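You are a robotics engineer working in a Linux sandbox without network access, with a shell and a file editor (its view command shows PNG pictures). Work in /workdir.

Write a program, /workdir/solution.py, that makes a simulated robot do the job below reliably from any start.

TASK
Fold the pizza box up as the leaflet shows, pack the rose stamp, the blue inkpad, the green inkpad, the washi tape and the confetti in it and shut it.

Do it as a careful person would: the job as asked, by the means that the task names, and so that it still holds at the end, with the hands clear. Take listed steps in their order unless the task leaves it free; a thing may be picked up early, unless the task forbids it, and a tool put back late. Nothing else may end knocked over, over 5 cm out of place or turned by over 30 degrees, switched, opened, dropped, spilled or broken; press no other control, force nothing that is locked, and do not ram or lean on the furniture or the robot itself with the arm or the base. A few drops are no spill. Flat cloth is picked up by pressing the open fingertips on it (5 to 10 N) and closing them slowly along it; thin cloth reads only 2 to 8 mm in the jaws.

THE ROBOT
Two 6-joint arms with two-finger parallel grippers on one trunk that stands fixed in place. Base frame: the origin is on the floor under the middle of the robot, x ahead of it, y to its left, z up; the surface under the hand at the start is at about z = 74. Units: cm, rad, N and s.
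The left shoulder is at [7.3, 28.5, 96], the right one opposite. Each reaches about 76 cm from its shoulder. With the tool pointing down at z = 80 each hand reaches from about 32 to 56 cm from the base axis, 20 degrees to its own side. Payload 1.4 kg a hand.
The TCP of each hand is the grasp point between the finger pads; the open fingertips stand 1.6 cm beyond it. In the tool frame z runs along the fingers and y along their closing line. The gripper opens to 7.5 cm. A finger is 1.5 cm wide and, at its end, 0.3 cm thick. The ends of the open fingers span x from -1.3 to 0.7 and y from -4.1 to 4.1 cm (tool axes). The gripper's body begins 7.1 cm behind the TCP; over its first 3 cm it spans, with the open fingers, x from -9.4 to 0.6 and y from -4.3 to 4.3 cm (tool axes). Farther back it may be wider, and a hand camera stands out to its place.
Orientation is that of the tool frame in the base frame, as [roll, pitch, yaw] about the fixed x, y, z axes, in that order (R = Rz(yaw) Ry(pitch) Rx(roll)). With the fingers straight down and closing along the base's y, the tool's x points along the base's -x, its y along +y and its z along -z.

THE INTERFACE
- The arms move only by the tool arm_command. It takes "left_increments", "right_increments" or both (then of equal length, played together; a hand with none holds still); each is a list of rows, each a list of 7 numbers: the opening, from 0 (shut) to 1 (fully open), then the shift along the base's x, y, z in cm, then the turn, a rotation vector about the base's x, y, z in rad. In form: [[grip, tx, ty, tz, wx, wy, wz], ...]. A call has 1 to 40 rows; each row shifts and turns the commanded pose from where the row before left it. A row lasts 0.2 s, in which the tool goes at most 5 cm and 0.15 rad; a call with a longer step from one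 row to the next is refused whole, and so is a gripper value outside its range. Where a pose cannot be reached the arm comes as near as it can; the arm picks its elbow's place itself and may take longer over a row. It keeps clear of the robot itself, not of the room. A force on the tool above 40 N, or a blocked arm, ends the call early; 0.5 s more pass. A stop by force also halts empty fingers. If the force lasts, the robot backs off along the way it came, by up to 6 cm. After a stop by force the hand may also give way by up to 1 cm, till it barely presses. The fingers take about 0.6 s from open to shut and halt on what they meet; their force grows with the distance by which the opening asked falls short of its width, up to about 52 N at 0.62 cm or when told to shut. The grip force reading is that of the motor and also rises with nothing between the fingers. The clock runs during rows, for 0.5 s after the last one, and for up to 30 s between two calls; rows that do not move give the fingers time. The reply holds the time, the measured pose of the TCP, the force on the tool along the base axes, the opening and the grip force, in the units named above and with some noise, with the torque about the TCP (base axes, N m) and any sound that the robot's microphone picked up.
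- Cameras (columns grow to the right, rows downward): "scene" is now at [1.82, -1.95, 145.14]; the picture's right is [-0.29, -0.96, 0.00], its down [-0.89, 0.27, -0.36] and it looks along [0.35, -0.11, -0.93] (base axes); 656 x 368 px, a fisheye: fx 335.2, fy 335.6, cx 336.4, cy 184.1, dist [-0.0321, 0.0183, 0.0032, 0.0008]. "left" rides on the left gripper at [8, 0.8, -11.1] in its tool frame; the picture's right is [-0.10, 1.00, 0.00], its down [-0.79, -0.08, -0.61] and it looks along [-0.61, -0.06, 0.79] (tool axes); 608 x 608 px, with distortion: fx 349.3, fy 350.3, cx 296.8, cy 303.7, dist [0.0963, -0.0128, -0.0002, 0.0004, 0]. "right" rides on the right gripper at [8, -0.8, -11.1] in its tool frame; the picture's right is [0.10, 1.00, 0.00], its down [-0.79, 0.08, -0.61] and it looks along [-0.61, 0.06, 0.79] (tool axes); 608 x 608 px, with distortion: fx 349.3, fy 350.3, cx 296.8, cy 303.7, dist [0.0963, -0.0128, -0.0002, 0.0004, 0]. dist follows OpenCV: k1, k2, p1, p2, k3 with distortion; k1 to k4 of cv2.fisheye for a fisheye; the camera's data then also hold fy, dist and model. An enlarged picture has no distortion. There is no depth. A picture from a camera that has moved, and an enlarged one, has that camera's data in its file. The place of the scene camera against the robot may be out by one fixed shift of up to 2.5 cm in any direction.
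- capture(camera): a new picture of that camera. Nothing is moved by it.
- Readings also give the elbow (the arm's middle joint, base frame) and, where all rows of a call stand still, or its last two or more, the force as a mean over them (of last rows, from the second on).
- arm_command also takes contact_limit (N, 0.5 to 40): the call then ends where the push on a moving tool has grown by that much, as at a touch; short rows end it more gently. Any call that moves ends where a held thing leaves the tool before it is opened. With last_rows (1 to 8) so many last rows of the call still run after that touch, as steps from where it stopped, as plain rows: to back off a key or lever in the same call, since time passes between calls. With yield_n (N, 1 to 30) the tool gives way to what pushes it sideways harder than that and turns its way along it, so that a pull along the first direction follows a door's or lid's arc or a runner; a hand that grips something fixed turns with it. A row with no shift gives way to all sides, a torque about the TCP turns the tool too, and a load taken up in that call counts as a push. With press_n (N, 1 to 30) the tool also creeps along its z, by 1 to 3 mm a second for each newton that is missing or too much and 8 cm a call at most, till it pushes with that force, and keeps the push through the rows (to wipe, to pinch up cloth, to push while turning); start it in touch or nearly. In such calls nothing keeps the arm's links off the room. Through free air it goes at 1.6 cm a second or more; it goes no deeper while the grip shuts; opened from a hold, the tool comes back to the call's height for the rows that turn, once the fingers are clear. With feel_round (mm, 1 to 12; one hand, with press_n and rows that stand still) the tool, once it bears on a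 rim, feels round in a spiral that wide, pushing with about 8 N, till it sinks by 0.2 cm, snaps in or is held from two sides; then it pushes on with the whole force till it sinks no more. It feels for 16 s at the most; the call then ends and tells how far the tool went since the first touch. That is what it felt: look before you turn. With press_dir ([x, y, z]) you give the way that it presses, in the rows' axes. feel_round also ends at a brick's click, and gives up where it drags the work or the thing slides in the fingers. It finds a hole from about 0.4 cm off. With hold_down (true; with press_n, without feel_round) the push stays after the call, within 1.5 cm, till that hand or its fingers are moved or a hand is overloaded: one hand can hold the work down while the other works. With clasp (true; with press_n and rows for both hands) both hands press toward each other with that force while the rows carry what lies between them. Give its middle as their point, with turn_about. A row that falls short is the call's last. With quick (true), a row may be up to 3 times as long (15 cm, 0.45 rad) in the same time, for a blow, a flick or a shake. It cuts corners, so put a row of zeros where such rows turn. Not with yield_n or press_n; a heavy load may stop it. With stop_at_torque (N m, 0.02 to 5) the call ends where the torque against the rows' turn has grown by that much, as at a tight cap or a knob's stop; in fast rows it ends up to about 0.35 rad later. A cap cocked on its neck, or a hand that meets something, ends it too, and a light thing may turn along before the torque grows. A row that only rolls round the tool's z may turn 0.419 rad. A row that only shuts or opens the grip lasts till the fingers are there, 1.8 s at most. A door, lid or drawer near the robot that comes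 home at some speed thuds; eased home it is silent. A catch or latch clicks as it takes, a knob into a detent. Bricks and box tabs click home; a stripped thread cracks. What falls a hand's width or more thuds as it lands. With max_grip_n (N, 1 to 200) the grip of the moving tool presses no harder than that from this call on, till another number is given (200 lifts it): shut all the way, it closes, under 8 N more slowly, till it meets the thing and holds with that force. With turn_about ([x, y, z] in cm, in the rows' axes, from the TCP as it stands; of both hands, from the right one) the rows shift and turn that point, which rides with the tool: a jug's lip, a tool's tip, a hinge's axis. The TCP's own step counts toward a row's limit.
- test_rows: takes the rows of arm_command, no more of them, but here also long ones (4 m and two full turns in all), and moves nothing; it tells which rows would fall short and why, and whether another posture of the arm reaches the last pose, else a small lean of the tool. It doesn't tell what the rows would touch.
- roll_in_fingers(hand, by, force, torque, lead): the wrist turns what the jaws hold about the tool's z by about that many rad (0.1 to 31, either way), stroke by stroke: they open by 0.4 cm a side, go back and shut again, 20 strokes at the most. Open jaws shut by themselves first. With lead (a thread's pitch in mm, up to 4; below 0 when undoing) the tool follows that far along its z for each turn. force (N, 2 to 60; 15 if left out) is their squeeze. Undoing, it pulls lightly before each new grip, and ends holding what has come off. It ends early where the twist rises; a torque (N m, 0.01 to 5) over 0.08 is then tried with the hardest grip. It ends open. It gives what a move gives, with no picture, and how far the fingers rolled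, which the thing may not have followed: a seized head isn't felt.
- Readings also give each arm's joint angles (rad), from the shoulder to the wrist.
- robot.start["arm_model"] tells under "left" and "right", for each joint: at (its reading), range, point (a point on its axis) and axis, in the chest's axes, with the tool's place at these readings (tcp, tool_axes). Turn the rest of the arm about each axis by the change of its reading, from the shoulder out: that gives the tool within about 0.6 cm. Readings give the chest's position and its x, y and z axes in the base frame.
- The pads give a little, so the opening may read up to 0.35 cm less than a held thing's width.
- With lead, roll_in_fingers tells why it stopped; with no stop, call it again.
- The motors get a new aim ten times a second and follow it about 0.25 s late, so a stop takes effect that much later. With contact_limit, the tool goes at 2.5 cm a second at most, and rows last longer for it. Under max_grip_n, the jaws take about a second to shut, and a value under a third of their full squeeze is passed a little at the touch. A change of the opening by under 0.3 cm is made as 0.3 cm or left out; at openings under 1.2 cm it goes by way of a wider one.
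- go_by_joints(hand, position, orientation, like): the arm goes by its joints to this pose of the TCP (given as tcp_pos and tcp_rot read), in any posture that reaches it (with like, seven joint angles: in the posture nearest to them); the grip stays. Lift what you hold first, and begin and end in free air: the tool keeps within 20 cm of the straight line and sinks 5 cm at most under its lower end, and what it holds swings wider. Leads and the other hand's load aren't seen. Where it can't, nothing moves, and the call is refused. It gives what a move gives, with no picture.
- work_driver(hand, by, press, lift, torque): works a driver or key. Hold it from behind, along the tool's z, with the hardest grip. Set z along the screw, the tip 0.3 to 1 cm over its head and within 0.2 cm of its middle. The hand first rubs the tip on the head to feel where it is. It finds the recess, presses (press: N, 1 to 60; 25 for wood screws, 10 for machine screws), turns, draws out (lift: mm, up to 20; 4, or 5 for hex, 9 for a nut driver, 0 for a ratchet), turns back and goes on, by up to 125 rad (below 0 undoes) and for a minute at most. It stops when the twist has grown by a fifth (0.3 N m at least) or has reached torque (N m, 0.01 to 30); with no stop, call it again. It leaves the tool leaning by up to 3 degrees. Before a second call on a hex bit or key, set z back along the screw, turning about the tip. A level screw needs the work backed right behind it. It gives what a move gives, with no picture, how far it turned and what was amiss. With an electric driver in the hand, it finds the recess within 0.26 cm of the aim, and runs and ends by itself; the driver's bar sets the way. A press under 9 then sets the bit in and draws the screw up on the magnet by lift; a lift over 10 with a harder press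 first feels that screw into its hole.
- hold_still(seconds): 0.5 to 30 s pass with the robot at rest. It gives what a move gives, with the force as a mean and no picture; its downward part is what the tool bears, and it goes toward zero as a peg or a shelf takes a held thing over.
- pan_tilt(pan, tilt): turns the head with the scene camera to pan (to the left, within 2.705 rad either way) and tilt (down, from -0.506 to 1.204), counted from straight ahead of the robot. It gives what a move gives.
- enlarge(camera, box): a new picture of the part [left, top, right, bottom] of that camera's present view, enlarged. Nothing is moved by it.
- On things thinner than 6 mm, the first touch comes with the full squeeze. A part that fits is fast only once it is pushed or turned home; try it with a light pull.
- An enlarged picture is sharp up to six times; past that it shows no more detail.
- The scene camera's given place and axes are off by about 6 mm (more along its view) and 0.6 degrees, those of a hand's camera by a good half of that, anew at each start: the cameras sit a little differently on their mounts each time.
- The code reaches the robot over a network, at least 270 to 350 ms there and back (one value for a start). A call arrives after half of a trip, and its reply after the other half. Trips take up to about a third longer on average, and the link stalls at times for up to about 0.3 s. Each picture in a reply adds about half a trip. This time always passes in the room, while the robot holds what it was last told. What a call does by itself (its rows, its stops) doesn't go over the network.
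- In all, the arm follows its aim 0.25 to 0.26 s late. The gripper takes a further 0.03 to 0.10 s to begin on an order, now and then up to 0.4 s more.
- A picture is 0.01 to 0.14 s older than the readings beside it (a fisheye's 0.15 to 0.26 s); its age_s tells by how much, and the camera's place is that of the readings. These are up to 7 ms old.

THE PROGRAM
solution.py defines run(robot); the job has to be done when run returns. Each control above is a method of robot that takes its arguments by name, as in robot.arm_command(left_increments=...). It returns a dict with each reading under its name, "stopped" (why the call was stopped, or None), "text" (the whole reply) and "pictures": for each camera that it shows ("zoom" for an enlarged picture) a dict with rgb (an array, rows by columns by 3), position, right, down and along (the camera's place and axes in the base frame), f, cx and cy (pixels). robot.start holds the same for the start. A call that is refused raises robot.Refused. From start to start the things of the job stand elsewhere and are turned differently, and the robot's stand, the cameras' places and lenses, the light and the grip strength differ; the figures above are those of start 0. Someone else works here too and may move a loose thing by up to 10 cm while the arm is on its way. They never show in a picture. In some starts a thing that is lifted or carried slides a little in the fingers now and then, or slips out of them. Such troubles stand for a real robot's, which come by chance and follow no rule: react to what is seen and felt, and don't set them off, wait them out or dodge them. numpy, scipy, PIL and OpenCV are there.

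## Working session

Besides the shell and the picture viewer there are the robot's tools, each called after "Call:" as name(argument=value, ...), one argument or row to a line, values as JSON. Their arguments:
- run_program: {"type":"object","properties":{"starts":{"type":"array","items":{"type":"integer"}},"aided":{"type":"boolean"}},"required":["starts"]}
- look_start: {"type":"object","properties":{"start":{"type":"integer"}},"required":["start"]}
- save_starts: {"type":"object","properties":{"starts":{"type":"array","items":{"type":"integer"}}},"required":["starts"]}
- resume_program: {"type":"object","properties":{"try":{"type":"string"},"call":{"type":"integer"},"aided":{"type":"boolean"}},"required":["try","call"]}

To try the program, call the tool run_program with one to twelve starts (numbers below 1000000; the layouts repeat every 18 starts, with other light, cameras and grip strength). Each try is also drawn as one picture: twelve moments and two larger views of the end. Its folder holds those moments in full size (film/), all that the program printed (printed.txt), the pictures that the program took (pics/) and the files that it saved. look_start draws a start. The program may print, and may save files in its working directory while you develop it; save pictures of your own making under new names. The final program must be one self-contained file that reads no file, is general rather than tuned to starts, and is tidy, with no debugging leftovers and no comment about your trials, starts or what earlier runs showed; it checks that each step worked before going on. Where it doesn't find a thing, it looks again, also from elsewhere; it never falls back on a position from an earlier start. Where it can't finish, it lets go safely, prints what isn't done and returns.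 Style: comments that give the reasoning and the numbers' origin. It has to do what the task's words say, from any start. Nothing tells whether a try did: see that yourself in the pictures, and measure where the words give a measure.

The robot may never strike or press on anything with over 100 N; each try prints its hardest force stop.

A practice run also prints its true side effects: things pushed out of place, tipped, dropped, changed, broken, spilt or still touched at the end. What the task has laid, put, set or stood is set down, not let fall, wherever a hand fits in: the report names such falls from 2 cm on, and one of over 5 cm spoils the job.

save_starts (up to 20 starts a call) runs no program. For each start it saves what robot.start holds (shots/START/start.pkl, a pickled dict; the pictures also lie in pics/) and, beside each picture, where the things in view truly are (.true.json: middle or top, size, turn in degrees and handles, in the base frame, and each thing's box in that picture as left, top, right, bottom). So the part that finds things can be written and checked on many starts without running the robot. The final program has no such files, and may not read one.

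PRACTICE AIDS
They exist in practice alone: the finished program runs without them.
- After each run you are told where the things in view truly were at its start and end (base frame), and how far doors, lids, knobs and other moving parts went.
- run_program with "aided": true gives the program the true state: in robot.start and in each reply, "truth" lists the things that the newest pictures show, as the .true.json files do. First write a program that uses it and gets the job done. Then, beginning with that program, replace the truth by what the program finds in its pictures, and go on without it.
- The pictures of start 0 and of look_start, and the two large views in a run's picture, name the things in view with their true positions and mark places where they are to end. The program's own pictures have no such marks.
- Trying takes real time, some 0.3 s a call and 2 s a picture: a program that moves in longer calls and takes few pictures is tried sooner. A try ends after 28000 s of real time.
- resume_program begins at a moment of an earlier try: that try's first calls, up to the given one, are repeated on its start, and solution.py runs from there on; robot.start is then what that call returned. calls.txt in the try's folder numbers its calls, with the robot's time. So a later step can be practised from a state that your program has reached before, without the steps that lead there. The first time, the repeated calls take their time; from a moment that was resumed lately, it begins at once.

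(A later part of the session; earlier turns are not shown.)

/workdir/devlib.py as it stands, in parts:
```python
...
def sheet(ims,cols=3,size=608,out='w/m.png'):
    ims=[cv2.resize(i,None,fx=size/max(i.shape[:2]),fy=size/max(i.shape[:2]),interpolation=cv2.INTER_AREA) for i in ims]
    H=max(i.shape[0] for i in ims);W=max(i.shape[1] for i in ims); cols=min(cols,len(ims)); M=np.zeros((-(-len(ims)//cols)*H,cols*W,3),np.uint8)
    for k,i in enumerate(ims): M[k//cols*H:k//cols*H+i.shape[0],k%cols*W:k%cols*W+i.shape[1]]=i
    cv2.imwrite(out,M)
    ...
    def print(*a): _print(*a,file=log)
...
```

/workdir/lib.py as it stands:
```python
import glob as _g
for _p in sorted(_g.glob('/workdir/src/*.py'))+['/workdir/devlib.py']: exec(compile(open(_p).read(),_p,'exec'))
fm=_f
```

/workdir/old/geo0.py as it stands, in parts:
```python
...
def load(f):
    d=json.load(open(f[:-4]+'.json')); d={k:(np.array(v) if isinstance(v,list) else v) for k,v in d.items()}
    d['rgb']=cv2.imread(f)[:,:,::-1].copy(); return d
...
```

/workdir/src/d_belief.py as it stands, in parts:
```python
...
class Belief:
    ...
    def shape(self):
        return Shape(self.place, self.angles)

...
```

Call:
run_program(
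  starts=[12,1,10],
  aided=true,
)

```text
start 12: the program crashed; ended at 1732 s after 933 calls; force stops 0; side effects: none; picture: runs/059_start12/film.png
truly, at the start (base frame, cm): pizza box middle [31.8, 14.5, 74.1], turned -19.0 degrees; rose stamp middle [44.3, -18.0, 75.4], turned -176.0 degrees; pizza box inside top [31.9, 14.6, 74.2], turned -19.0 degrees; blue inkpad middle [44.3, -25.2, 75.3], turned 175.0 degrees; green inkpad middle [37.1, -25.1, 75.3], turned -178.0 degrees; washi tape middle [37.2, -17.9, 75.3], turned 179.0 degrees; confetti middle [41.1, -10.8, 75.4], turned 179.0 degrees; pizza box front wall middle [28.7, 5.3, 74.1], turned to -0.0 degrees (shut 90.0, open 0.0); pizza box wall top middle [27.8, 2.6, 74.1], turned to -0.0 degrees (shut 90.0, open 0.0); pizza box inner wall middle [26.9, -0.1, 74.1], turned to -0.0 degrees (shut 90.0, open 0.0); pizza box left front ear middle [18.6, 8.7, 74.1], turned to -0.0 degrees (shut 90.0, open 0.0); pizza box left side middle [21.7, 17.9, 74.1], turned to -0.0 degrees (shut 90.0, open 0.0); pizza box right front ear middle [38.8, 1.8, 74.1], turned to -0.0 degrees (shut 90.0, open 0.0); gift goods tray middle [40.9, -18.0, 74.6], turned 179.0 degrees; pizza box right side middle [42.0, 11.0, 74.1], turned to -0.0 degrees (shut 90.0, open 0.0); pizza box back wall middle [34.9, 23.6, 74.1], turned to -0.0 degrees (shut 90.0, open 0.0)
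truly, at the end (base frame, cm): pizza box middle [38.9, 15.7, 74.1], turned -1.0 degrees; rose stamp middle [44.3, -18.0, 75.4], turned -176.0 degrees; pizza box inside top [38.9, 15.9, 74.2], turned -1.0 degrees; blue inkpad middle [44.3, -25.2, 75.3], turned 175.0 degrees; green inkpad middle [37.1, -25.1, 75.3], turned -178.0 degrees; washi tape middle [37.2, -17.9, 75.3], turned 179.0 degrees; confetti middle [41.1, -10.8, 75.4], turned 179.0 degrees; pizza box left lid wing middle [29.4, 35.0, 74.1], turned to 0.2 degrees (shut 90.0, open 0.0); pizza box lid flap middle [39.2, 43.3, 74.1], turned to 0.0 degrees (shut 90.0, open 0.0); pizza box lid middle [39.1, 34.6, 74.1], turned to -0.0 degrees (shut 90.0, open 0.0); pizza box left back ear middle [30.2, 25.4, 76.6], turned to -0.9 degrees (shut 90.0, open 0.0); folded cream t-shirt middle [51.2, -45.5, 77.1], turned -89.0 degrees; folded cream t-shirt middle [51.5, -45.1, 75.0], turned -91.0 degrees; pizza box back wall middle [39.0, 25.4, 74.1], turned to 0.0 degrees (shut 90.0, open 0.0); pizza box right lid wing middle [48.8, 34.8, 74.1], turned to 0.5 degrees (shut 90.0, open 0.0); pizza box right back ear middle [47.6, 25.2, 76.6], turned to 0.1 degrees (shut 90.0, open 0.0)
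truly, parts that move: pizza box front wall turns from 90 (shut) to 0 (open) degrees: -0 at the start, -0 to 0.4 on the way, 0 at the end; pizza box wall top turns from 90 (shut) to 0 (open) degrees: -0 at the start, -0.1 to -0 on the way, -0 at the end; pizza box inner wall turns from 90 (shut) to 0 (open) degrees: -0 at the start, -0 to -0 on the way, -0 at the end; pizza box left front ear turns from 90 (shut) to 0 (open) degrees: -0 at the start, -3.1 to 0.4 on the way, -0.9 at the end; pizza box left side turns from 90 (shut) to 0 (open) degrees: -0 at the start, -0 to 137.3 on the way, 74.7 at the end; pizza box right front ear turns from 90 (shut) to 0 (open) degrees: -0 at the start, -9.8 to 0.2 on the way, 0.1 at the end; pizza box right side turns from 90 (shut) to 0 (open) degrees: -0 at the start, -0 to 142.9 on the way, 79.9 at the end; pizza box back wall turns from 90 (shut) to 0 (open) degrees: -0 at the start, -0.1 to 0.2 on the way, 0 at the end
Traceback (most recent call last):
  File "solution.py", line 1818, in run
    j.crease('sideR',78,150); j.crease('sideL',78,150); j.note('sides')
                              ~~~~~~~~^^^^^^^^^^^^^^^^
  File "solution.py", line 1387, in crease
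    raise GiveUp(f"the crease of the {name} doesn't hold")
<run_path>.GiveUp: the crease of the sideL doesn't hold

start 1: the program crashed; ended at 1069 s after 541 calls; force stops 1, the hardest at 40 N; side effects: none; picture: runs/059_start1/film.png
truly, at the start (base frame, cm): pizza box middle [47.9, 20.4, 74.1], turned -9.0 degrees; rose stamp middle [43.2, -22.5, 75.4], turned 89.0 degrees; blue inkpad middle [36.1, -21.9, 75.3], turned 80.0 degrees; green inkpad middle [36.8, -14.7, 75.3], turned 87.0 degrees; washi tape middle [44.0, -15.4, 75.3], turned 84.0 degrees; confetti middle [50.8, -19.9, 75.4], turned 84.0 degrees; gift goods tray middle [43.6, -19.1, 74.6], turned 84.0 degrees; pizza box left front ear middle [35.8, 12.5, 74.1], turned to -0.0 degrees (shut 90.0, open 0.0); pizza box inner wall middle [45.4, 5.3, 74.1], turned to -0.0 degrees (shut 90.0, open 0.0); pizza box left side middle [37.3, 22.1, 74.1], turned to -0.0 degrees (shut 90.0, open 0.0); pizza box wall top middle [45.9, 8.0, 74.1], turned to -0.0 degrees (shut 90.0, open 0.0); pizza box front wall middle [46.3, 10.9, 74.1], turned to -0.0 degrees (shut 90.0, open 0.0); pizza box left back ear middle [38.8, 31.6, 74.1], turned to 0.0 degrees (shut 90.0, open 0.0); pizza box right front ear middle [56.9, 9.1, 74.1], turned to -0.0 degrees (shut 90.0, open 0.0); pizza box back wall middle [49.4, 29.9, 74.1], turned to -0.0 degrees (shut 90.0, open 0.0); pizza box right side middle [58.4, 18.7, 74.1], turned to -0.0 degrees (shut 90.0, open 0.0)
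truly, at the end (base frame, cm): pizza box middle [41.5, 15.4, 74.1], turned -8.0 degrees; rose stamp middle [43.2, -22.5, 75.4], turned 89.0 degrees; pizza box inside top [41.5, 15.5, 74.3], turned -8.0 degrees; blue inkpad middle [36.1, -21.9, 75.3], turned 80.0 degrees; green inkpad middle [36.8, -14.7, 75.3], turned 87.0 degrees; washi tape middle [44.0, -15.4, 75.3], turned 84.0 degrees; confetti middle [50.8, -19.9, 75.4], turned 84.0 degrees; pizza box left lid wing middle [34.5, 35.7, 74.1], turned to 0.4 degrees (shut 90.0, open 0.0); pizza box lid flap middle [45.2, 42.7, 74.1], turned to 0.0 degrees (shut 90.0, open 0.0); pizza box left back ear middle [34.0, 26.1, 76.6], turned to -1.0 degrees (shut 90.0, open 0.0); pizza box lid middle [44.0, 34.1, 74.1], turned to 0.0 degrees (shut 90.0, open 0.0); pizza box back wall middle [42.8, 24.9, 74.1], turned to -0.0 degrees (shut 90.0, open 0.0); pizza box left side middle [32.7, 16.6, 76.6], turned to 74.8 degrees (shut 90.0, open 0.0); pizza box right lid wing middle [53.7, 33.1, 74.1], turned to 0.4 degrees (shut 90.0, open 0.0); folded cream t-shirt middle [61.2, -45.5, 77.1], turned -89.0 degrees; pizza box right back ear middle [51.4, 23.7, 76.6], turned to -0.2 degrees (shut 90.0, open 0.0)
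truly, parts that move: pizza box left front ear turns from 90 (shut) to 0 (open) degrees: -0 at the start, -2.8 to 0.6 on the way, -1 at the end; pizza box inner wall turns from 90 (shut) to 0 (open) degrees: -0 at the start, -0.1 to -0 on the way, -0 at the end; pizza box left side turns from 90 (shut) to 0 (open) degrees: -0 at the start, -0 to 137.3 on the way, 74.8 at the end; pizza box wall top turns from 90 (shut) to 0 (open) degrees: -0 at the start, -0.1 to -0 on the way, -0 at the end; pizza box front wall turns from 90 (shut) to 0 (open) degrees: -0 at the start, -0 to 1 on the way, 0.1 at the end; pizza box left back ear turns from 90 (shut) to 0 (open) degrees: 0 at the start, -2.8 to 0.3 on the way, -1 at the end; pizza box right front ear turns from 90 (shut) to 0 (open) degrees: -0 at the start, -7.1 to -0 on the way, -0.2 at the end; pizza box back wall turns from 90 (shut) to 0 (open) degrees: -0 at the start, -1.2 to 0.1 on the way, -0 at the end
Traceback (most recent call last):
  File "solution.py", line 1818, in run
    j.crease('sideR',78,150); j.crease('sideL',78,150); j.note('sides')
                              ~~~~~~~~^^^^^^^^^^^^^^^^
  File "solution.py", line 1387, in crease
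    raise GiveUp(f"the crease of the {name} doesn't hold")
<run_path>.GiveUp: the crease of the sideL doesn't hold

start 10: the program crashed; ended at 1294 s after 704 calls; force stops 1, the hardest at 40 N; side effects: none; picture: runs/059_start10/film.png
truly, at the start (base frame, cm): pizza box middle [42.7, 29.2, 74.1], turned 10.0 degrees; rose stamp middle [39.7, -5.4, 75.4], turned 89.0 degrees; pizza box inside top [42.7, 29.4, 74.2], turned 10.0 degrees; blue inkpad middle [32.5, -4.9, 75.3], turned 81.0 degrees; green inkpad middle [33.2, 2.2, 75.3], turned 88.0 degrees; washi tape middle [40.4, 1.6, 75.3], turned 84.0 degrees; confetti middle [47.2, -2.8, 75.4], turned 84.0 degrees; pizza box left front ear middle [34.0, 17.7, 74.1], turned to -0.0 degrees (shut 90.0, open 0.0); pizza box left side middle [32.2, 27.3, 74.1], turned to -0.0 degrees (shut 90.0, open 0.0); pizza box front wall middle [44.5, 19.7, 74.1], turned to -0.0 degrees (shut 90.0, open 0.0); pizza box wall top middle [45.0, 16.9, 74.1], turned to -0.0 degrees (shut 90.0, open 0.0); pizza box inner wall middle [45.5, 14.1, 74.1], turned to -0.0 degrees (shut 90.0, open 0.0); pizza box left back ear middle [30.5, 36.7, 74.1], turned to 0.0 degrees (shut 90.0, open 0.0); pizza box back wall middle [41.0, 38.7, 74.1], turned to -0.0 degrees (shut 90.0, open 0.0); pizza box right front ear middle [55.0, 21.6, 74.1], turned to -0.0 degrees (shut 90.0, open 0.0); pizza box right side middle [53.3, 31.1, 74.1], turned to -0.0 degrees (shut 90.0, open 0.0)
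truly, at the end (base frame, cm): pizza box middle [39.9, 28.0, 74.1], turned 3.0 degrees; rose stamp middle [39.7, -5.4, 75.4], turned 89.0 degrees; pizza box inside top [39.9, 28.2, 74.3], turned 3.0 degrees; blue inkpad middle [32.5, -4.9, 75.3], turned 81.0 degrees; green inkpad middle [33.2, 2.2, 75.3], turned 88.0 degrees; washi tape middle [40.4, 1.6, 75.3], turned 84.0 degrees; confetti middle [47.2, -2.8, 75.4], turned 84.0 degrees; pizza box left lid wing middle [29.3, 46.7, 74.1], turned to 0.3 degrees (shut 90.0, open 0.0); pizza box left back ear middle [30.5, 37.2, 76.6], turned to -1.3 degrees (shut 90.0, open 0.0); pizza box lid middle [38.9, 46.9, 74.1], turned to -0.0 degrees (shut 90.0, open 0.0); pizza box lid flap middle [38.5, 55.6, 74.1], turned to 0.0 degrees (shut 90.0, open 0.0); pizza box back wall middle [39.4, 37.7, 74.1], turned to 0.0 degrees (shut 90.0, open 0.0); pizza box left side middle [31.1, 27.6, 76.6], turned to 74.1 degrees (shut 90.0, open 0.0); pizza box right lid wing middle [48.6, 47.7, 74.1], turned to 0.5 degrees (shut 90.0, open 0.0); pizza box right back ear middle [48.1, 38.0, 76.6], turned to 0.1 degrees (shut 90.0, open 0.0); pizza box right side middle [48.6, 28.5, 76.6], turned to 76.5 degrees (shut 90.0, open 0.0)
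truly, parts that move: pizza box left front ear turns from 90 (shut) to 0 (open) degrees: -0 at the start, -1.3 to 0.3 on the way, -1.3 at the end; pizza box left side turns from 90 (shut) to 0 (open) degrees: -0 at the start, -0 to 136.2 on the way, 74.1 at the end; pizza box front wall turns from 90 (shut) to 0 (open) degrees: -0 at the start, -0 to 0.6 on the way, 0.1 at the end; pizza box wall top turns from 90 (shut) to 0 (open) degrees: -0 at the start, -0 to -0 on the way, -0 at the end; pizza box inner wall turns from 90 (shut) to 0 (open) degrees: -0 at the start, -0 to -0 on the way, -0 at the end; pizza box left back ear turns from 90 (shut) to 0 (open) degrees: 0 at the start, -1.3 to 0.5 on the way, -1.3 at the end; pizza box back wall turns from 90 (shut) to 0 (open) degrees: -0 at the start, -0.4 to 0.2 on the way, 0 at the end; pizza box right front ear turns from 90 (shut) to 0 (open) degrees: -0 at the start, -8.8 to 0.2 on the way, 0.1 at the end
Traceback (most recent call last):
  File "solution.py", line 1818, in run
    j.crease('sideR',78,150); j.crease('sideL',78,150); j.note('sides')
                              ~~~~~~~~^^^^^^^^^^^^^^^^
  File "solution.py", line 1387, in crease
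    raise GiveUp(f"the crease of the {name} doesn't hold")
<run_path>.GiveUp: the crease of the sideL doesn't hold
```

```bash
cd /workdir; grep -v -e touch -e settle -e style -e pinch runs/059_start1/log.txt | cut -c1-170 | head -75; grep "scene" runs/059_start10/log.txt | awk '{print $1}' | tr '\n' ' '
```

```text
   see#0 scene True [268 318]  [0.8 -0.2 -0.3]
   see#7 scene True [268 314]  [-0.7 0.3 -0.3]
51 angle sideR 0.07 | sideL=-0 [47.9 20.4 -9]
66 drag [-9.7 -5.44 0.12] [-6.7 -5.29 0.14] [-9.7 -5.44 0.12] | sideL=0 sideR=0 [42.4 15.8 -10]
67 drag [-9.7 -5.44 0.12] [-9.48 -5.73 0.12] [-12.71 -5.58 0.11] | sideL=0 sideR=0 [40.1 15.3 -12]
   see#9 scene True [271 316]  [-0.7 0.3 -0.2]
85 drag [-1.86 -0.37 0.17] [-0.76 -0.06 0.17] [-1.86 -0.37 0.17] | sideL=0 sideR=0 [40.1 15.3 -12]
87 drag [-1.86 -0.37 0.17] [-1 -0.27 0.19] [-2.97 -0.68 0.18] | sideL=0 sideR=0 [40 15.2 -12]
88 drag [-1.86 -0.37 0.17] [-1.38 -0.6 0.18] [-3.83 -0.78 0.16] | sideL=0 sideR=0 [39.7 14.8 -12]
90 drag [-1.86 -0.37 0.17] [-1.54 -0.65 0.18] [-4.32 -0.55 0.16] | sideL=0 sideR=0 [39.6 14.8 -12]
   see#11 scene True [273 317]  [-0.7 0.3 -0.3]
108 drag [-1.37 0.15 0.17] [-0.51 0.15 0.15] [-1.37 0.15 0.17] | sideL=0 sideR=0 [39.6 14.8 -12]
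110 drag [-1.37 0.15 0.17] [-0.63 0.09 0.18] [-2.23 0.16 0.2] | sideL=0 sideR=0 [39.6 14.8 -12]
112 drag [-1.37 0.15 0.17] [-0.74 0.04 0.18] [-2.97 0.22 0.19] | sideL=0 sideR=0 [39.6 14.8 -12]
113 drag [-1.37 0.15 0.17] [-0.86 0.07 0.18] [-3.6 0.34 0.19] | sideL=0 sideR=0 [39.6 14.8 -12]
115 drag [-1.37 0.15 0.17] [-1.02 0.03 0.18] [-4.12 0.42 0.18] | sideL=0 sideR=0 [39.5 14.8 -12]
   see#13 scene True [272 316]  [-0.8 0.3 0.1]
139 lift 6.23 [[0.88 -0.15] [-5.34 -0.35]] 25 0 | sideL=0 sideR=0 [39.8 14.7 -12]
141 lifted 4.67 | sideL=0 sideR=0 [39.8 14.8 -11]
   see#15 scene True [274 316]  [-0.7 0.3 -0.2]
150 angle sideR 0.63 | sideL=0 sideR=0 [40 14.7 -11]
162 drag [-1.77 0.23 0.15] [-0.36 0.05 0.14] [-1.77 0.23 0.15] | sideL=0 sideR=0 [40 14.7 -11]
163 drag [-1.77 0.23 0.15] [-0.44 -0.06 0.16] [-3.18 0.41 0.17] | sideL=0 sideR=0 [40 14.7 -11]
165 drag [-1.77 0.23 0.15] [-1.59 0.25 0.16] [-4.51 0.71 0.16] | sideL=0 sideR=0 [38.9 15 -11]
   see#17 scene True [277 317]  [-0.8 0.4 -0.1]
183 drag [-0.62 -0.1 0.15] [-0.25 0.05 0.14] [-0.62 -0.1 0.15] | sideL=0 sideR=0 [38.9 15 -11]
   see#19 scene True [275 317]  [-0.8 0.3 0.1]
201 drag [-0.64 -0.08 0.15] [-0.38 0 0.13] [-0.64 -0.08 0.15] | sideL=0 sideR=0 [38.9 15 -11]
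   see#21 scene True [273 317]  [-0.8 0.3 0.2]
224 lift 6.43 [[1.11 -0.12] [-5.31 -0.33]] 40 0 | sideL=0 sideR=0 [39.2 14.9 -10]
226 lifted 4.56 | sideL=0 sideR=2 [39.2 15 -10]
   see#23 scene True [277 317]  [-0.7 0.3 -0.4]
235 angle sideR 2.87 | sideL=0 sideR=2 [39.1 15 -10]
247 drag [-0.9 -0.06 0.14] [-0.45 -0.08 0.13] [-0.9 -0.06 0.14] | sideL=0 sideR=2 [39.1 15 -10]
249 drag [-0.9 -0.06 0.14] [-0.48 -0.07 0.13] [-1.35 -0.05 0.15] | sideL=0 sideR=2 [39.1 15 -10]
250 drag [-0.9 -0.06 0.14] [-0.52 -0.11 0.14] [-1.76 -0.04 0.16] | sideL=0 sideR=2 [39.1 15 -10]
   see#25 scene True [276 317]  [-0.7 0.3 -0.1]
268 drag [-0.88 -0.06 0.14] [-0.51 0.01 0.13] [-0.88 -0.06 0.14] | sideL=0 sideR=2 [39.1 15 -10]
   see#27 scene True [275 316]  [-0.7 0.3 0]
286 drag [-0.87 -0.05 0.13] [-0.4 -0.01 0.11] [-0.87 -0.05 0.13] | sideL=0 sideR=2 [39.1 15 -10]
288 drag [-0.87 -0.05 0.13] [-0.54 -0.04 0.14] [-1.34 -0.09 0.15] | sideL=0 sideR=2 [39.1 15 -10]
   see#29 scene True [274 316]  [-0.7 0.3 0.2]
311 lift 6.16 [[0.79 -0.14] [-5.37 -0.34]] 40 0 | sideL=0 sideR=2 [39.6 14.9 -9]
313 lifted 4.47 | sideL=0 sideR=8 [39.4 15 -9]
   see#31 scene True [275 318]  [-0.7 0.2 -0.4]
323 angle sideR 8.78 | sideL=0 sideR=8 [39.3 15.1 -9]
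335 drag [-1.11 -0.09 0.12] [-0.56 -0.11 0.11] [-1.11 -0.09 0.12] | sideL=0 sideR=8 [39.3 15.1 -9]
336 drag [-1.11 -0.09 0.12] [-0.6 -0.12 0.12] [-1.67 -0.06 0.13] | sideL=0 sideR=8 [39.3 15.1 -9]
338 drag [-1.11 -0.09 0.12] [-0.63 -0.13 0.13] [-2.18 -0.03 0.14] | sideL=0 sideR=8 [39.3 15.1 -9]
340 drag [-1.11 -0.09 0.12] [-0.71 -0.18 0.13] [-2.66 0.01 0.13] | sideL=0 sideR=8 [39.3 15.1 -9]
   see#33 scene True [274 318]  [-0.7 0.2 -0.4]
358 drag [-1.09 -0.08 0.12] [-0.52 -0.03 0.11] [-1.09 -0.08 0.12] | sideL=0 sideR=8 [39.3 15.1 -9]
359 drag [-1.09 -0.08 0.12] [-0.55 -0.09 0.12] [-1.66 -0.14 0.14] | sideL=0 sideR=8 [39.3 15.1 -9]
361 drag [-1.09 -0.08 0.12] [-0.59 -0.09 0.13] [-2.2 -0.13 0.14] | sideL=0 sideR=8 [39.3 15.1 -9]
362 drag [-1.09 -0.08 0.12] [-0.7 -0.12 0.13] [-2.7 -0.12 0.14] | sideL=0 sideR=8 [39.3 15.1 -9]
   see#35 scene True [274 319]  [-0.7 0.3 -0.3]
380 drag [-1.08 -0.06 0.12] [-0.37 -0.01 0.1] [-1.08 -0.06 0.12] | sideL=0 sideR=8 [39.3 15 -9]
382 drag [-1.08 -0.06 0.12] [-0.55 -0.09 0.13] [-1.79 -0.11 0.15] | sideL=0 sideR=8 [39.3 15 -9]
384 drag [-1.08 -0.06 0.12] [-0.59 -0.1 0.13] [-2.32 -0.09 0.14] | sideL=0 sideR=8 [39.3 15 -9]
385 drag [-1.08 -0.06 0.12] [-0.68 -0.12 0.14] [-2.81 -0.05 0.13] | sideL=0 sideR=8 [39.3 15 -9]
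387 drag [-1.08 -0.06 0.12] [-0.72 -0.13 0.13] [-3.21 0 0.12] | sideL=0 sideR=8 [39.3 15 -9]
   see#37 scene True [274 319]  [-0.7 0.3 -0.2]
411 lift 6.3 [[1.01 -0.15] [-5.29 -0.34]] 40 0 | sideL=0 sideR=8 [39.7 14.9 -9]
trying again: stopped: stopped in row 5 (left hand): the arm was blocked (hand on something outside); the commanded pose is now the measured one
   see#39 scene True [271 304]  [-0.8 0.2 0.4]
420 angle sideR 22.47 | sideL=0 sideR=8 [38.7 15.3 -10]
433 drag [-0.44 -0.27 0.13] [-0.43 -0.04 0.11] [-0.44 -0.27 0.13] | sideL=0 sideR=23 [38.7 15.3 -10]
   see#42 scene True [269 304]  [-0.8 0.2 0.4]
451 drag [-0.44 -0.27 0.13] [-0.39 0.03 0.11] [-0.44 -0.27 0.13] | sideL=0 sideR=23 [38.7 15.3 -10]
   see#44 scene True [271 304]  [-0.7 0.2 0.4]
468 drag [-0.46 -0.25 0.13] [-0.41 -0.09 0.11] [-0.46 -0.25 0.13] | sideL=0 sideR=23 [38.7 15.2 -10]
   see#46 scene True [267 303]  [-0.8 0.3 0.4]
488 bent | sideL=0 sideR=126 [39.5 15.1 -9]
   see#48 scene True [271 329]  [-0.7 0.2 0.3]
497 angle sideR 63.53 | sideL=0 sideR=126 [38.8 15.3 -11]
see#0 see#7 see#9 see#11 see#13 see#15 see#17 see#19 see#21 see#23 see#25 see#27 see#29 see#31 see#33 see#35 see#37 see#39 see#41 see#43 see#45 see#47 see#49 see#51 see#54 see#56 see#58 see#60 see#62 see#64 see#66 see#69 see#71 see#73 see#75 see#78 see#80 see#82 see#84 see#87 see#89 see#91 see#93 see#95 see#97 see#99 see#101 see#104 see#106 see#108 see#110 see#113 see#115 see#117 see#119 see#122 see#124 see#126 see#128 see#131 see#134 see#136 see#138 see#141 see#144 
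```

```bash
cd /workdir && for s in 1 10 12; do echo "== $s"; grep -e " lift" -e angle -e nip -e trying -e bent runs/059_start$s/log.txt | sed -E 's/ \[[-0-9. ]+\]$//' | cut -c1-110 | awk '{printf "%s ; ", $0} /angle/{print ""}' | sed -E 's/\| sideL=[-0-9]+ sideR=[-0-9]+ ; ([0-9]+) lifted/lifted/; s/[0-9]+ angle/→/' | cut -c1-210; done; grep -h "{" runs/059_start*/log.txt | cut -c1-100 | head -20
```

```text
== 1
→ sideR 0.07 | sideL=-0 ; 
139 lift 6.23 [[0.88 -0.15] [-5.34 -0.35]] 25 0 lifted 4.67 | sideL=0 sideR=0 ; → sideR 0.63 | sideL=0 sideR=0 ; 
224 lift 6.43 [[1.11 -0.12] [-5.31 -0.33]] 40 0 lifted 4.56 | sideL=0 sideR=2 ; → sideR 2.87 | sideL=0 sideR=2 ; 
311 lift 6.16 [[0.79 -0.14] [-5.37 -0.34]] 40 0 lifted 4.47 | sideL=0 sideR=8 ; → sideR 8.78 | sideL=0 sideR=8 ; 
411 lift 6.3 [[1.01 -0.15] [-5.29 -0.34]] 40 0 | sideL=0 sideR=8 ; trying again: stopped: stopped in row 5 (left hand): the arm was blocked (hand on something outside); the comm ; → sideR 22.47 | sideL=0 sideR=
488 bent | sideL=0 sideR=126 ; → sideR 63.53 | sideL=0 sideR=126 ; 
564 nip 4.54 150 5 0 | sideL=0 sideR=138 ; → sideR 74.76 | sideL=0 sideR=138 ; 
638 nip 5.27 153 6 0 | sideL=0 sideR=139 ; → sideR 78.81 | sideL=0 sideR=139 ; 
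→ sideL -0.17 | sideL=0 sideR=139 ; 
732 lift 6.41 [[0.95 -0.05] [-5.46 -0.22]] 25 0 lifted 5.62 | sideL=30 sideR=79 ; → sideL 10.87 | sideL=10 sideR=79 ; 
838 lift 6.05 [[0.63 -0.03] [-5.41 -0.17]] 40 0 lifted 4.64 | sideL=49 sideR=78 ; → sideL 24.19 | sideL=24 sideR=78 ; 
trying again: stopped: stopped in row 6 (left hand): the force on the tool passed its limit at 40 N (the readi ; → sideL 24.95 | sideL=24 sideR=78 ; 
880 bent | sideL=126 sideR=78 ; → sideL 66.33 | sideL=64 sideR=78 ; 
928 nip 4.57 150 5 0 | sideL=137 sideR=78 ; → sideL 67.5 | sideL=75 sideR=78 ; 
trying again: the left hand doesn't see the box where it should be ; → sideL 67.52 | sideL=75 sideR=78 ; 
trying again: the left hand doesn't see the box where it should be ; → sideL 67.53 | sideL=75 sideR=78 ; 
trying again: the left hand doesn't see the box where it should be ; → sideL 67.61 | sideL=75 sideR=78 ; 
trying again: the left hand doesn't see the box where it should be ; → sideL 67.44 | sideL=75 sideR=78 ; 
trying again: the left hand doesn't see the box where it should be ; → sideL 67.59 | sideL=75 sideR=78 ; 
trying again: the left hand doesn't see the box where it should be ; → sideL 67.61 | sideL=75 sideR=78 ; 
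trying again: the left hand doesn't see the box where it should be ; → sideL 67.56 | sideL=75 sideR=78 ; 
trying again: the left hand doesn't see the box where it should be ; → sideL 67.54 | sideL=75 sideR=78 ; 
trying again: the left hand doesn't see the box where it should be ; 
== 10
→ sideR 0.12 | sideL=-0 ; 
137 lift 6.5 [[0.95 -0.01] [-5.54 -0.23]] 25 0 lifted 4.52 | sideL=0 sideR=5 ; → sideR 5.69 | sideL=0 sideR=5 ; 
233 lift 6.61 [[1.1 0.01] [-5.51 -0.22]] 40 0 lifted 5 | sideL=0 sideR=12 ; → sideR 12.38 | sideL=0 sideR=12 ; 
306 lift 6.52 [[1.08 0] [-5.43 -0.23]] 40 0 | sideL=0 sideR=12 ; trying again: stopped: stopped in row 5 (left hand): the arm was blocked; the commanded pose is now the measur ; → sideR 23.53 | sideL=0 sideR=25
329 bent | sideL=0 sideR=126 ; → sideR 63.2 | sideL=1 sideR=64 ; 
351 nip 4.51 150 5 0 | sideL=1 sideR=139 ; → sideR 74.7 | sideL=1 sideR=76 ; 
trying again: stopped: stopped in row 5 (left hand): the force on the tool passed its limit at 40 N (the readi ; → sideR 75.02 | sideL=0 sideR=76 ; 
443 nip 5.27 153 6 0 | sideL=0 sideR=140 ; → sideR 79.64 | sideL=0 sideR=81 ; 
→ sideL -0.06 | sideL=0 sideR=81 ; 
trying again: stopped: out of reach ; → sideL 0.02 | sideL=0 sideR=79 ; 
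trying again: stopped: out of reach ; → sideL -0.12 | sideL=0 sideR=79 ; 
trying again: stopped: out of reach ; → sideL 0.08 | sideL=0 sideR=79 ; 
trying again: stopped: out of reach ; → sideL -0.16 | sideL=0 sideR=79 ; 
809 lift 6.31 [[0.83 -0.17] [-5.48 -0.22]] 25 0 lifted 4.2 | sideL=6 sideR=79 ; → sideL 5.36 | sideL=6 sideR=79 ; 
trying again: stopped: out of reach ; → sideL 5.29 | sideL=6 sideR=77 ; 
trying again: stopped: out of reach ; → sideL 5.51 | sideL=6 sideR=77 ; 
trying again: stopped: out of reach ; → sideL 5.52 | sideL=6 sideR=77 ; 
trying again: stopped: out of reach ; → sideL 5.6 | sideL=6 sideR=77 ; 
1180 lift 6.17 [[0.78 -0.07] [-5.39 -0.15]] 40 0 lifted 5.02 | sideL=51 sideR=76 ; trying again: stopped: stopped in row 2 (left hand): the held thing left the tool; the commanded pose is now t ; → sideL 19.74 
1230 bent | sideL=127 sideR=76 ; → sideL 65.14 | sideL=64 sideR=76 ; 
1256 nip 4.62 150 5 0 | sideL=136 sideR=76 ; → sideL 67.18 | sideL=74 sideR=76 ; 
trying again: the left hand doesn't see the box where it should be ; → sideL 67.23 | sideL=74 sideR=76 ; 
trying again: the left hand doesn't see the box where it should be ; 
== 12
→ sideR 0.03 | sideL=-0 ; 
130 lift 6.78 [[1.24 -0.06] [-5.54 -0.27]] 25 0 lifted 4.93 | sideL=0 sideR=0 ; → sideR 0.35 | sideL=0 sideR=0 ; 
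222 lift 6.56 [[1.04 -0.06] [-5.52 -0.27]] 40 0 lifted 3.81 | sideL=0 sideR=7 ; → sideR 7.92 | sideL=0 sideR=7 ; 
322 lift 6.6 [[1.14 -0.06] [-5.45 -0.27]] 40 0 lifted 4.97 | sideL=0 sideR=16 ; → sideR 15.63 | sideL=0 sideR=16 ; 
422 lift 6.47 [[1.11 -0.06] [-5.36 -0.26]] 40 0 lifted 4.86 | sideL=0 sideR=54 ; → sideR 22.18 | sideL=0 sideR=54 ; 
518 bent | sideL=0 sideR=129 ; → sideR 64.48 | sideL=0 sideR=129 ; 
594 nip 4.56 150 5 0 | sideL=0 sideR=139 ; → sideR 75.4 | sideL=0 sideR=139 ; 
672 nip 5.27 153 6 0 | sideL=0 sideR=143 ; → sideR 80.9 | sideL=0 sideR=143 ; 
→ sideL -0.22 | sideL=0 sideR=143 ; 
752 lift 5.59 [[0.13 0.02] [-5.46 -0.07]] 25 0 lifted 4.03 | sideL=2 sideR=81 ; → sideL 1.89 | sideL=2 sideR=81 ; 
840 lift 5.76 [[0.18 -0.01] [-5.58 -0.1]] 40 0 lifted 2.73 | sideL=5 sideR=80 ; → sideL 5.13 | sideL=5 sideR=80 ; 
928 lift 5.72 [[0.2 -0.01] [-5.52 -0.1]] 40 0 lifted 3.72 | sideL=17 sideR=80 ; → sideL 17.18 | sideL=17 sideR=80 ; 
trying again: the jaws missed the card ; → sideL 19.3 | sideL=18 sideR=80 ; 
1103 bent | sideL=126 sideR=80 ; → sideL 64.75 | sideL=126 sideR=80 ; 
1196 nip 4.59 150 5 0 | sideL=137 sideR=80 ; → sideL 68.41 | sideL=137 sideR=80 ; 
trying again: the left hand doesn't see the box where it should be ; → sideL 68.38 | sideL=75 sideR=80 ; 
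trying again: the left hand doesn't see the box where it should be ; → sideL 68.34 | sideL=75 sideR=80 ; 
trying again: the left hand doesn't see the box where it should be ; → sideL 68.36 | sideL=75 sideR=80 ; 
trying again: the left hand doesn't see the box where it should be ; → sideL 68.43 | sideL=75 sideR=80 ; 
trying again: the left hand doesn't see the box where it should be ; → sideL 68.39 | sideL=75 sideR=80 ; 
trying again: the left hand doesn't see the box where it should be ; → sideL 68.48 | sideL=75 sideR=80 ; 
trying again: the left hand doesn't see the box where it should be ; → sideL 68.47 | sideL=75 sideR=80 ; 
trying again: the left hand doesn't see the box where it should be ; 
   see#89 scene True [280 337] {'sideL': -7} [-0.8 0.2 0.4]
   see#90 left False [27 100] {'sideL': -7} [-0.8 0.2 0.4]
   see#91 left False [47 99] {'sideL': -7} [-0.8 0.2 0.4]
   see#92 scene True [283 337] {'sideL': -7} [-0.8 0.2 0.4]
   see#93 left False [42 102] {'sideL': -7} [-0.8 0.2 0.4]
   see#94 left False [46 99] {'sideL': -7} [-0.8 0.2 0.4]
   see#95 scene True [285 337] {'sideL': -7} [-0.8 0.2 0.4]
   see#96 left False [42 97] {'sideL': -7} [-0.8 0.2 0.4]
   see#97 left False [47 98] {'sideL': -7} [-0.8 0.2 0.4]
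   see#98 scene True [286 337] {'sideL': -7} [-0.8 0.2 0.4]
   see#99 left False [38 100] {'sideL': -7} [-0.8 0.2 0.4]
   see#100 left False [48 99] {'sideL': -7} [-0.8 0.2 0.4]
   see#101 scene True [282 337] {'sideL': -7} [-0.8 0.2 0.4]
   see#102 left False [38 100] {'sideL': -7} [-0.8 0.2 0.4]
   see#103 left False [48 99] {'sideL': -7} [-0.8 0.2 0.4]
   see#104 scene True [287 337] {'sideL': -7} [-0.8 0.2 0.4]
   see#105 left False [40 99] {'sideL': -7} [-0.8 0.2 0.4]
   see#106 left False [46 98] {'sideL': -7} [-0.8 0.2 0.4]
   see#107 scene True [286 337] {'sideL': -7} [-0.8 0.2 0.4]
   see#108 left False [33 100] {'sideL': -7} [-0.8 0.2 0.4]
```

```bash
cd /workdir && python3 - <<'E'
from lib import *
a=cv2.imread('runs/059_start1/see089.jpg'); d=pickle.load(open('runs/059_start1/see089.pkl','rb')); raw=cv2.imdecode(d['png'],1)[:,:,::-1]
print(a.shape)
b=cv2.imread('runs/059_start1/see091.jpg')
H=a.shape[0]
sheet([a,raw.copy(),b],2,900)
E
```

```text
(656, 656, 3)
```

View /workdir/w/m.png

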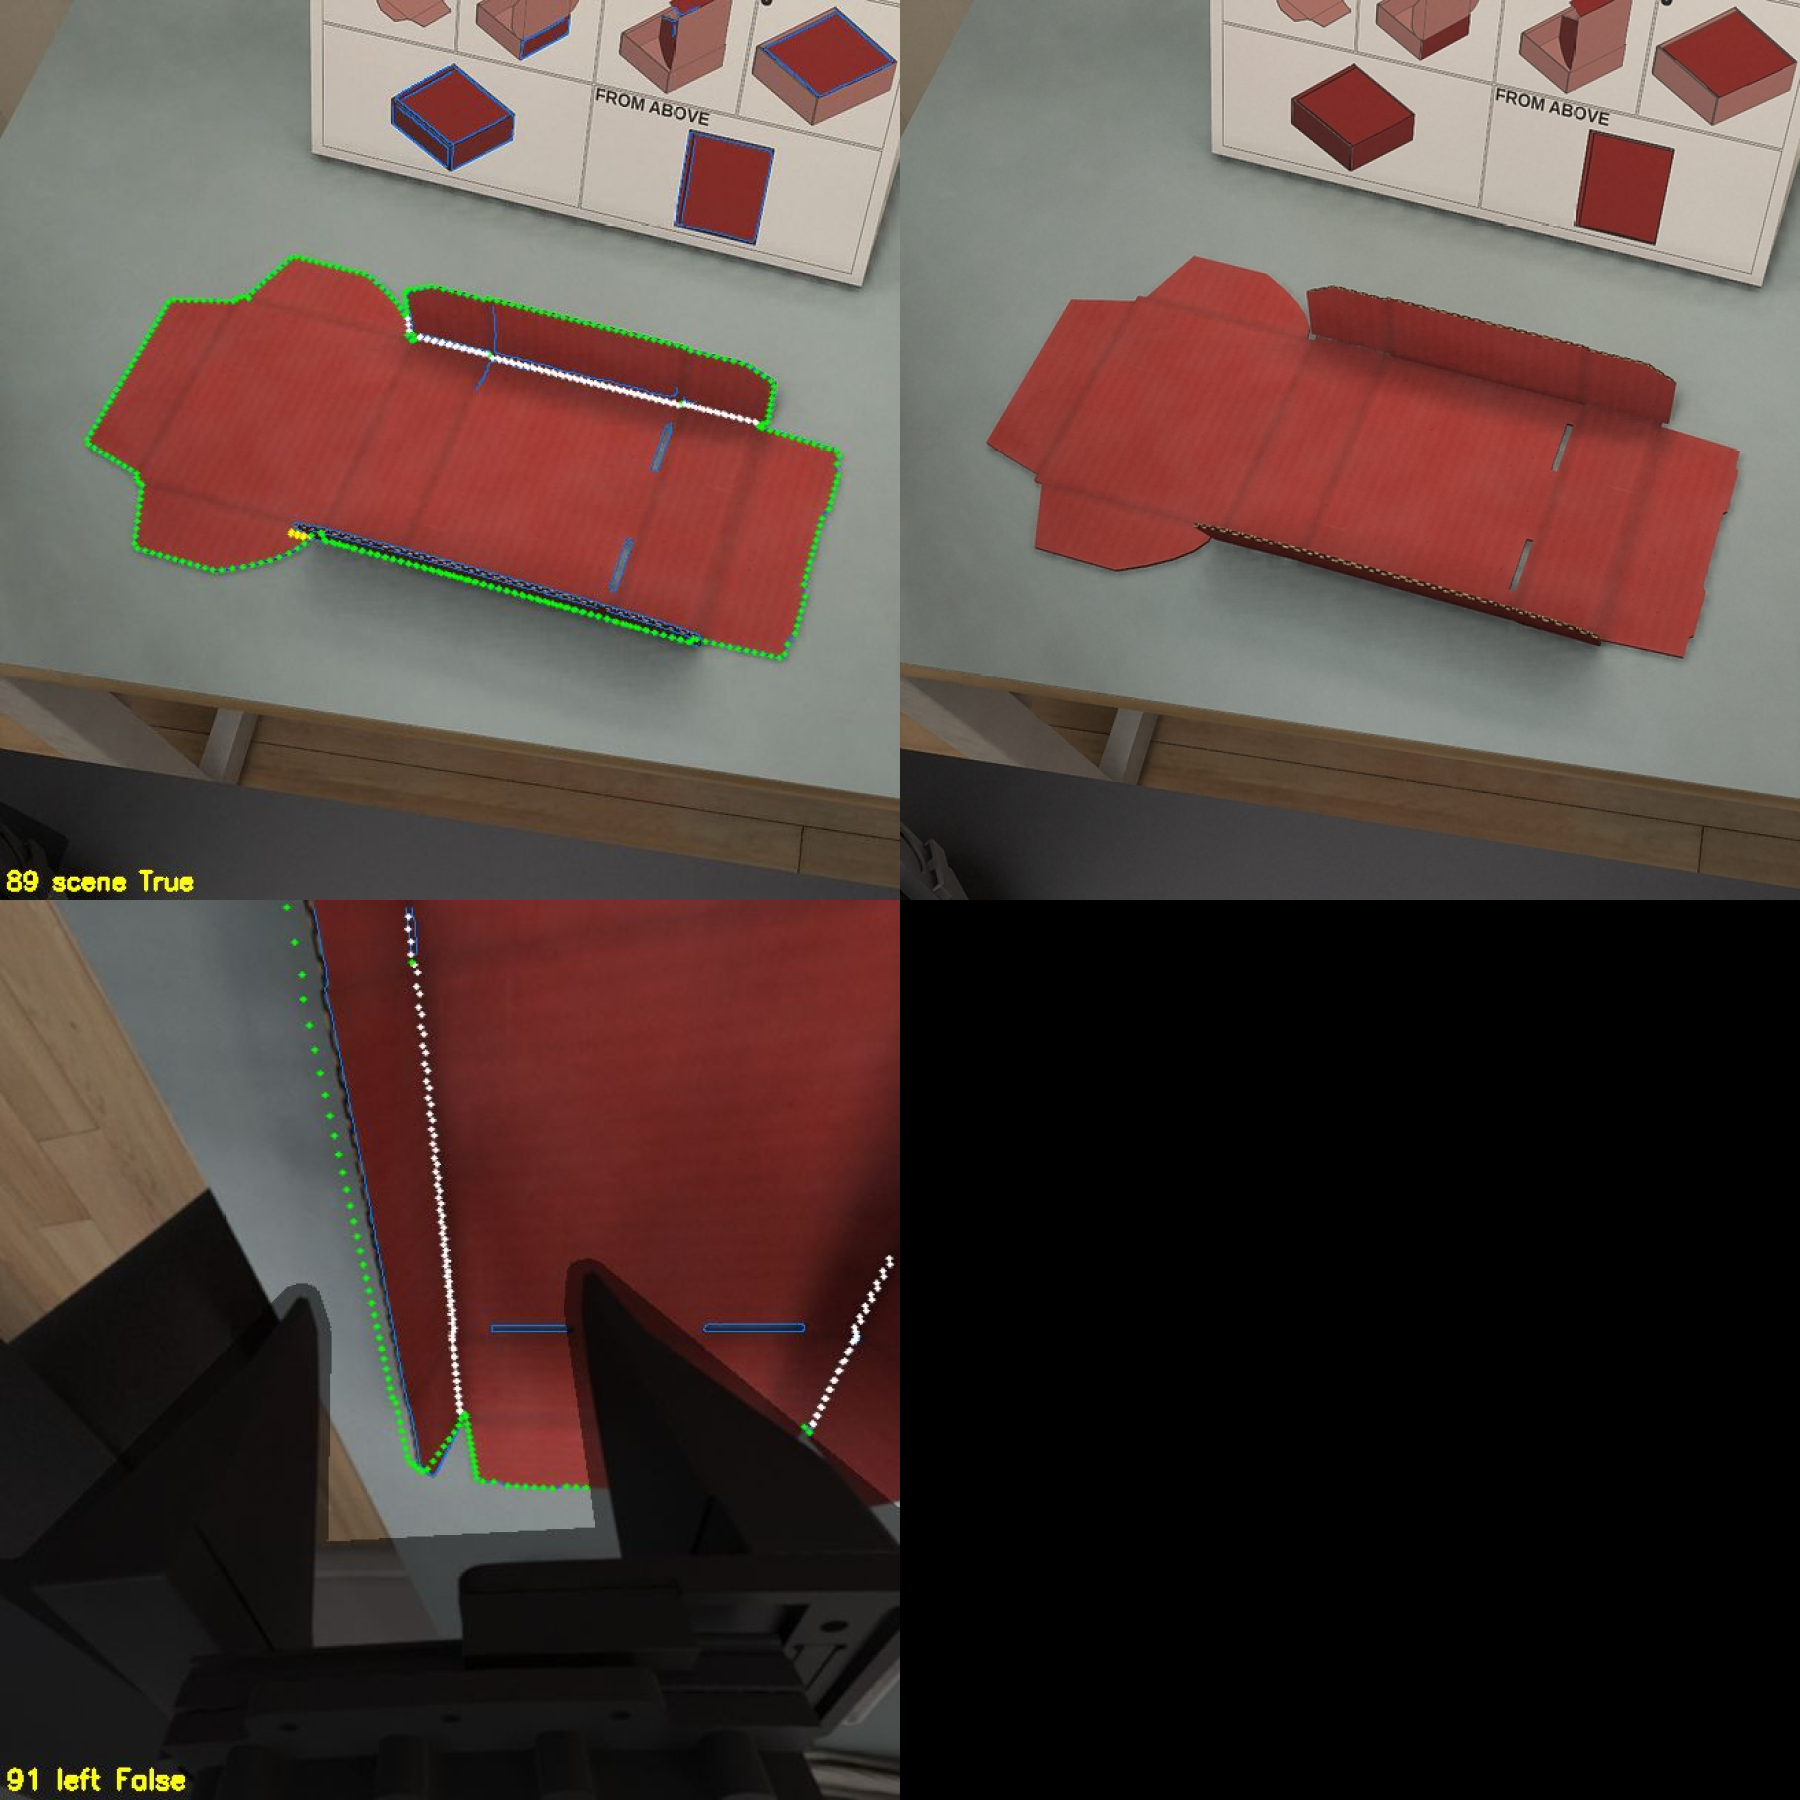

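```bash
cd /workdir && grep -n -B9 -m2 "out of reach" runs/059_start10/log.txt | cut -c1-140 | tail -22; grep -n -B5 "40 N" runs/059_start1/log.txt runs/059_start10/log.txt | cut -c14-170; grep -n -B6 "missed" runs/059_start12/log.txt | cut -c1-140
```

```text
128-476 touch [0.07 -0.09 0.03] | sideL=0 sideR=79 [34.9 28.8 2]
129-479 drag [5.53 -0.66 -0.07] [0.62 -0.1 -0.06] [5.53 -0.66 -0.07] | sideL=0 sideR=79 [35 28.7 2]
130-   see#47 scene True [268 318]  [0 -0.1 -0.5]
131-485 settle [35.11 28.61 0.03] 41.64 [40.5 28 -0.04] 18.89 | sideL=0 sideR=79 [35.1 28.7 2]
132-492 touch [0.09 -0.02 0.01] | sideL=0 sideR=79 [35.1 28.7 2]
133-496 drag [5.39 -0.61 -0.07] [0.6 -0.07 -0.07] [5.39 -0.61 -0.07] | sideL=0 sideR=79 [35.1 28.7 2]
134-   see#49 scene True [264 319]  [0.1 -0.1 -0.6]
135-502 style sideL [1 0 0 25] 0.05 | sideL=0 sideR=79 [35.1 28.7 2]
136-512 touch [-0.4 -0.25 -0.1] | sideL=0 sideR=79 [35.1 28.7 2]
137:trying again: stopped: out of reach
--
145-548 touch [0.33 -0.15 0.01] | sideL=0 sideR=79 [35.2 28.7 1]
146-552 drag [5.32 -0.55 -0.07] [0.56 -0.06 -0.07] [5.32 -0.55 -0.07] | sideL=0 sideR=79 [35.3 28.7 1]
147-   see#56 scene True [263 319]  [-0.1 -0.2 0.4]
148-557 settle [35.22 28.54 0.02] 40.68 [40.5 28 -0.04] 18.89 | sideL=0 sideR=79 [35.3 28.7 1]
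149-565 touch [0.27 -0.16 -0] | sideL=0 sideR=79 [35.3 28.7 1]
150-568 drag [5.28 -0.53 -0.06] [0.38 -0.12 -0.05] [5.28 -0.53 -0.06] | sideL=0 sideR=79 [35.3 28.7 1]
151-   see#58 scene True [265 319]  [-0.1 -0.2 0.3]
152-574 style sideL [1 0 0 25] 0.06 | sideL=0 sideR=79 [35.3 28.7 1]
153-584 touch [-0.3 -0.27 0.05] | sideL=0 sideR=79 [35.3 28.7 1]
154:trying again: stopped: out of reach
t1/log.txt-204-840 lifted 4.64 | sideL=49 sideR=78 [41.4 15 -8]
t1/log.txt-205-   see#80 scene True [255 307]  [-0.7 0.2 -0.3]
t1/log.txt-206-851 angle sideL 24.19 | sideL=24 sideR=78 [41.4 15.1 -8]
t1/log.txt-207-851 settle [40.69 15.29 -0.15] 3.71 [40.5 15.25 -0.04] 0.03 | sideL=24 sideR=78 [41.4 15.1 -8]
t1/log.txt-208-851 style sideL [-1 0 0 -20 38] 0.11 | sideL=24 sideR=78 [41.4 15.1 -8]
t1/log.txt:209:trying again: stopped: stopped in row 6 (left hand): the force on the tool passed its limit at 40 N (the readings are from after the stop); th

t10/log.txt-94-   see#33 scene True [267 325]  [-0 0.1 -0.4]
t10/log.txt-95-358 angle sideR 74.7 | sideL=1 sideR=76 [36.4 28.7 4]
t10/log.txt-96-358 settle [36.37 28.76 0.06] 24.35 [37.5 28.75 -0.04] 21.03 | sideL=1 sideR=76 [36.4 28.7 4]
t10/log.txt-97-358 style sideR [1 0 0] 0.42 | sideL=1 sideR=76 [36.4 28.7 4]
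t10/log.txt-98-366 touch [-0.46 0.22 -0.02] | sideL=1 sideR=76 [36.3 28.8 4]
t10/log.txt:99:trying again: stopped: stopped in row 5 (left hand): the force on the tool passed its limit at 40 N (the readings are from after the stop); th
253-984 touch [-0.13 0.02 0.01] | sideL=17 sideR=80 [38.3 15.7 -3]
254-987 drag [0.17 0.22 0.12] [-0.09 0.12 0.08] [0.17 0.22 0.12] | sideL=17 sideR=80 [38.3 15.7 -2]
255-989 drag [0.17 0.22 0.12] [-0.02 0.15 0.12] [0.43 0.32 0.15] | sideL=17 sideR=80 [38.3 15.7 -2]
256-   see#93 scene True [261 325]  [-0.5 0.1 -0.1]
257-995 style sideL [1 0 0 -12 38] 0.13 | sideL=17 sideR=80 [38.3 15.7 -2]
258-1007 pinch 0 -12 [38] 0 | sideL=18 sideR=80 [39.4 15.8 -2]
259:trying again: the jaws missed the card
```

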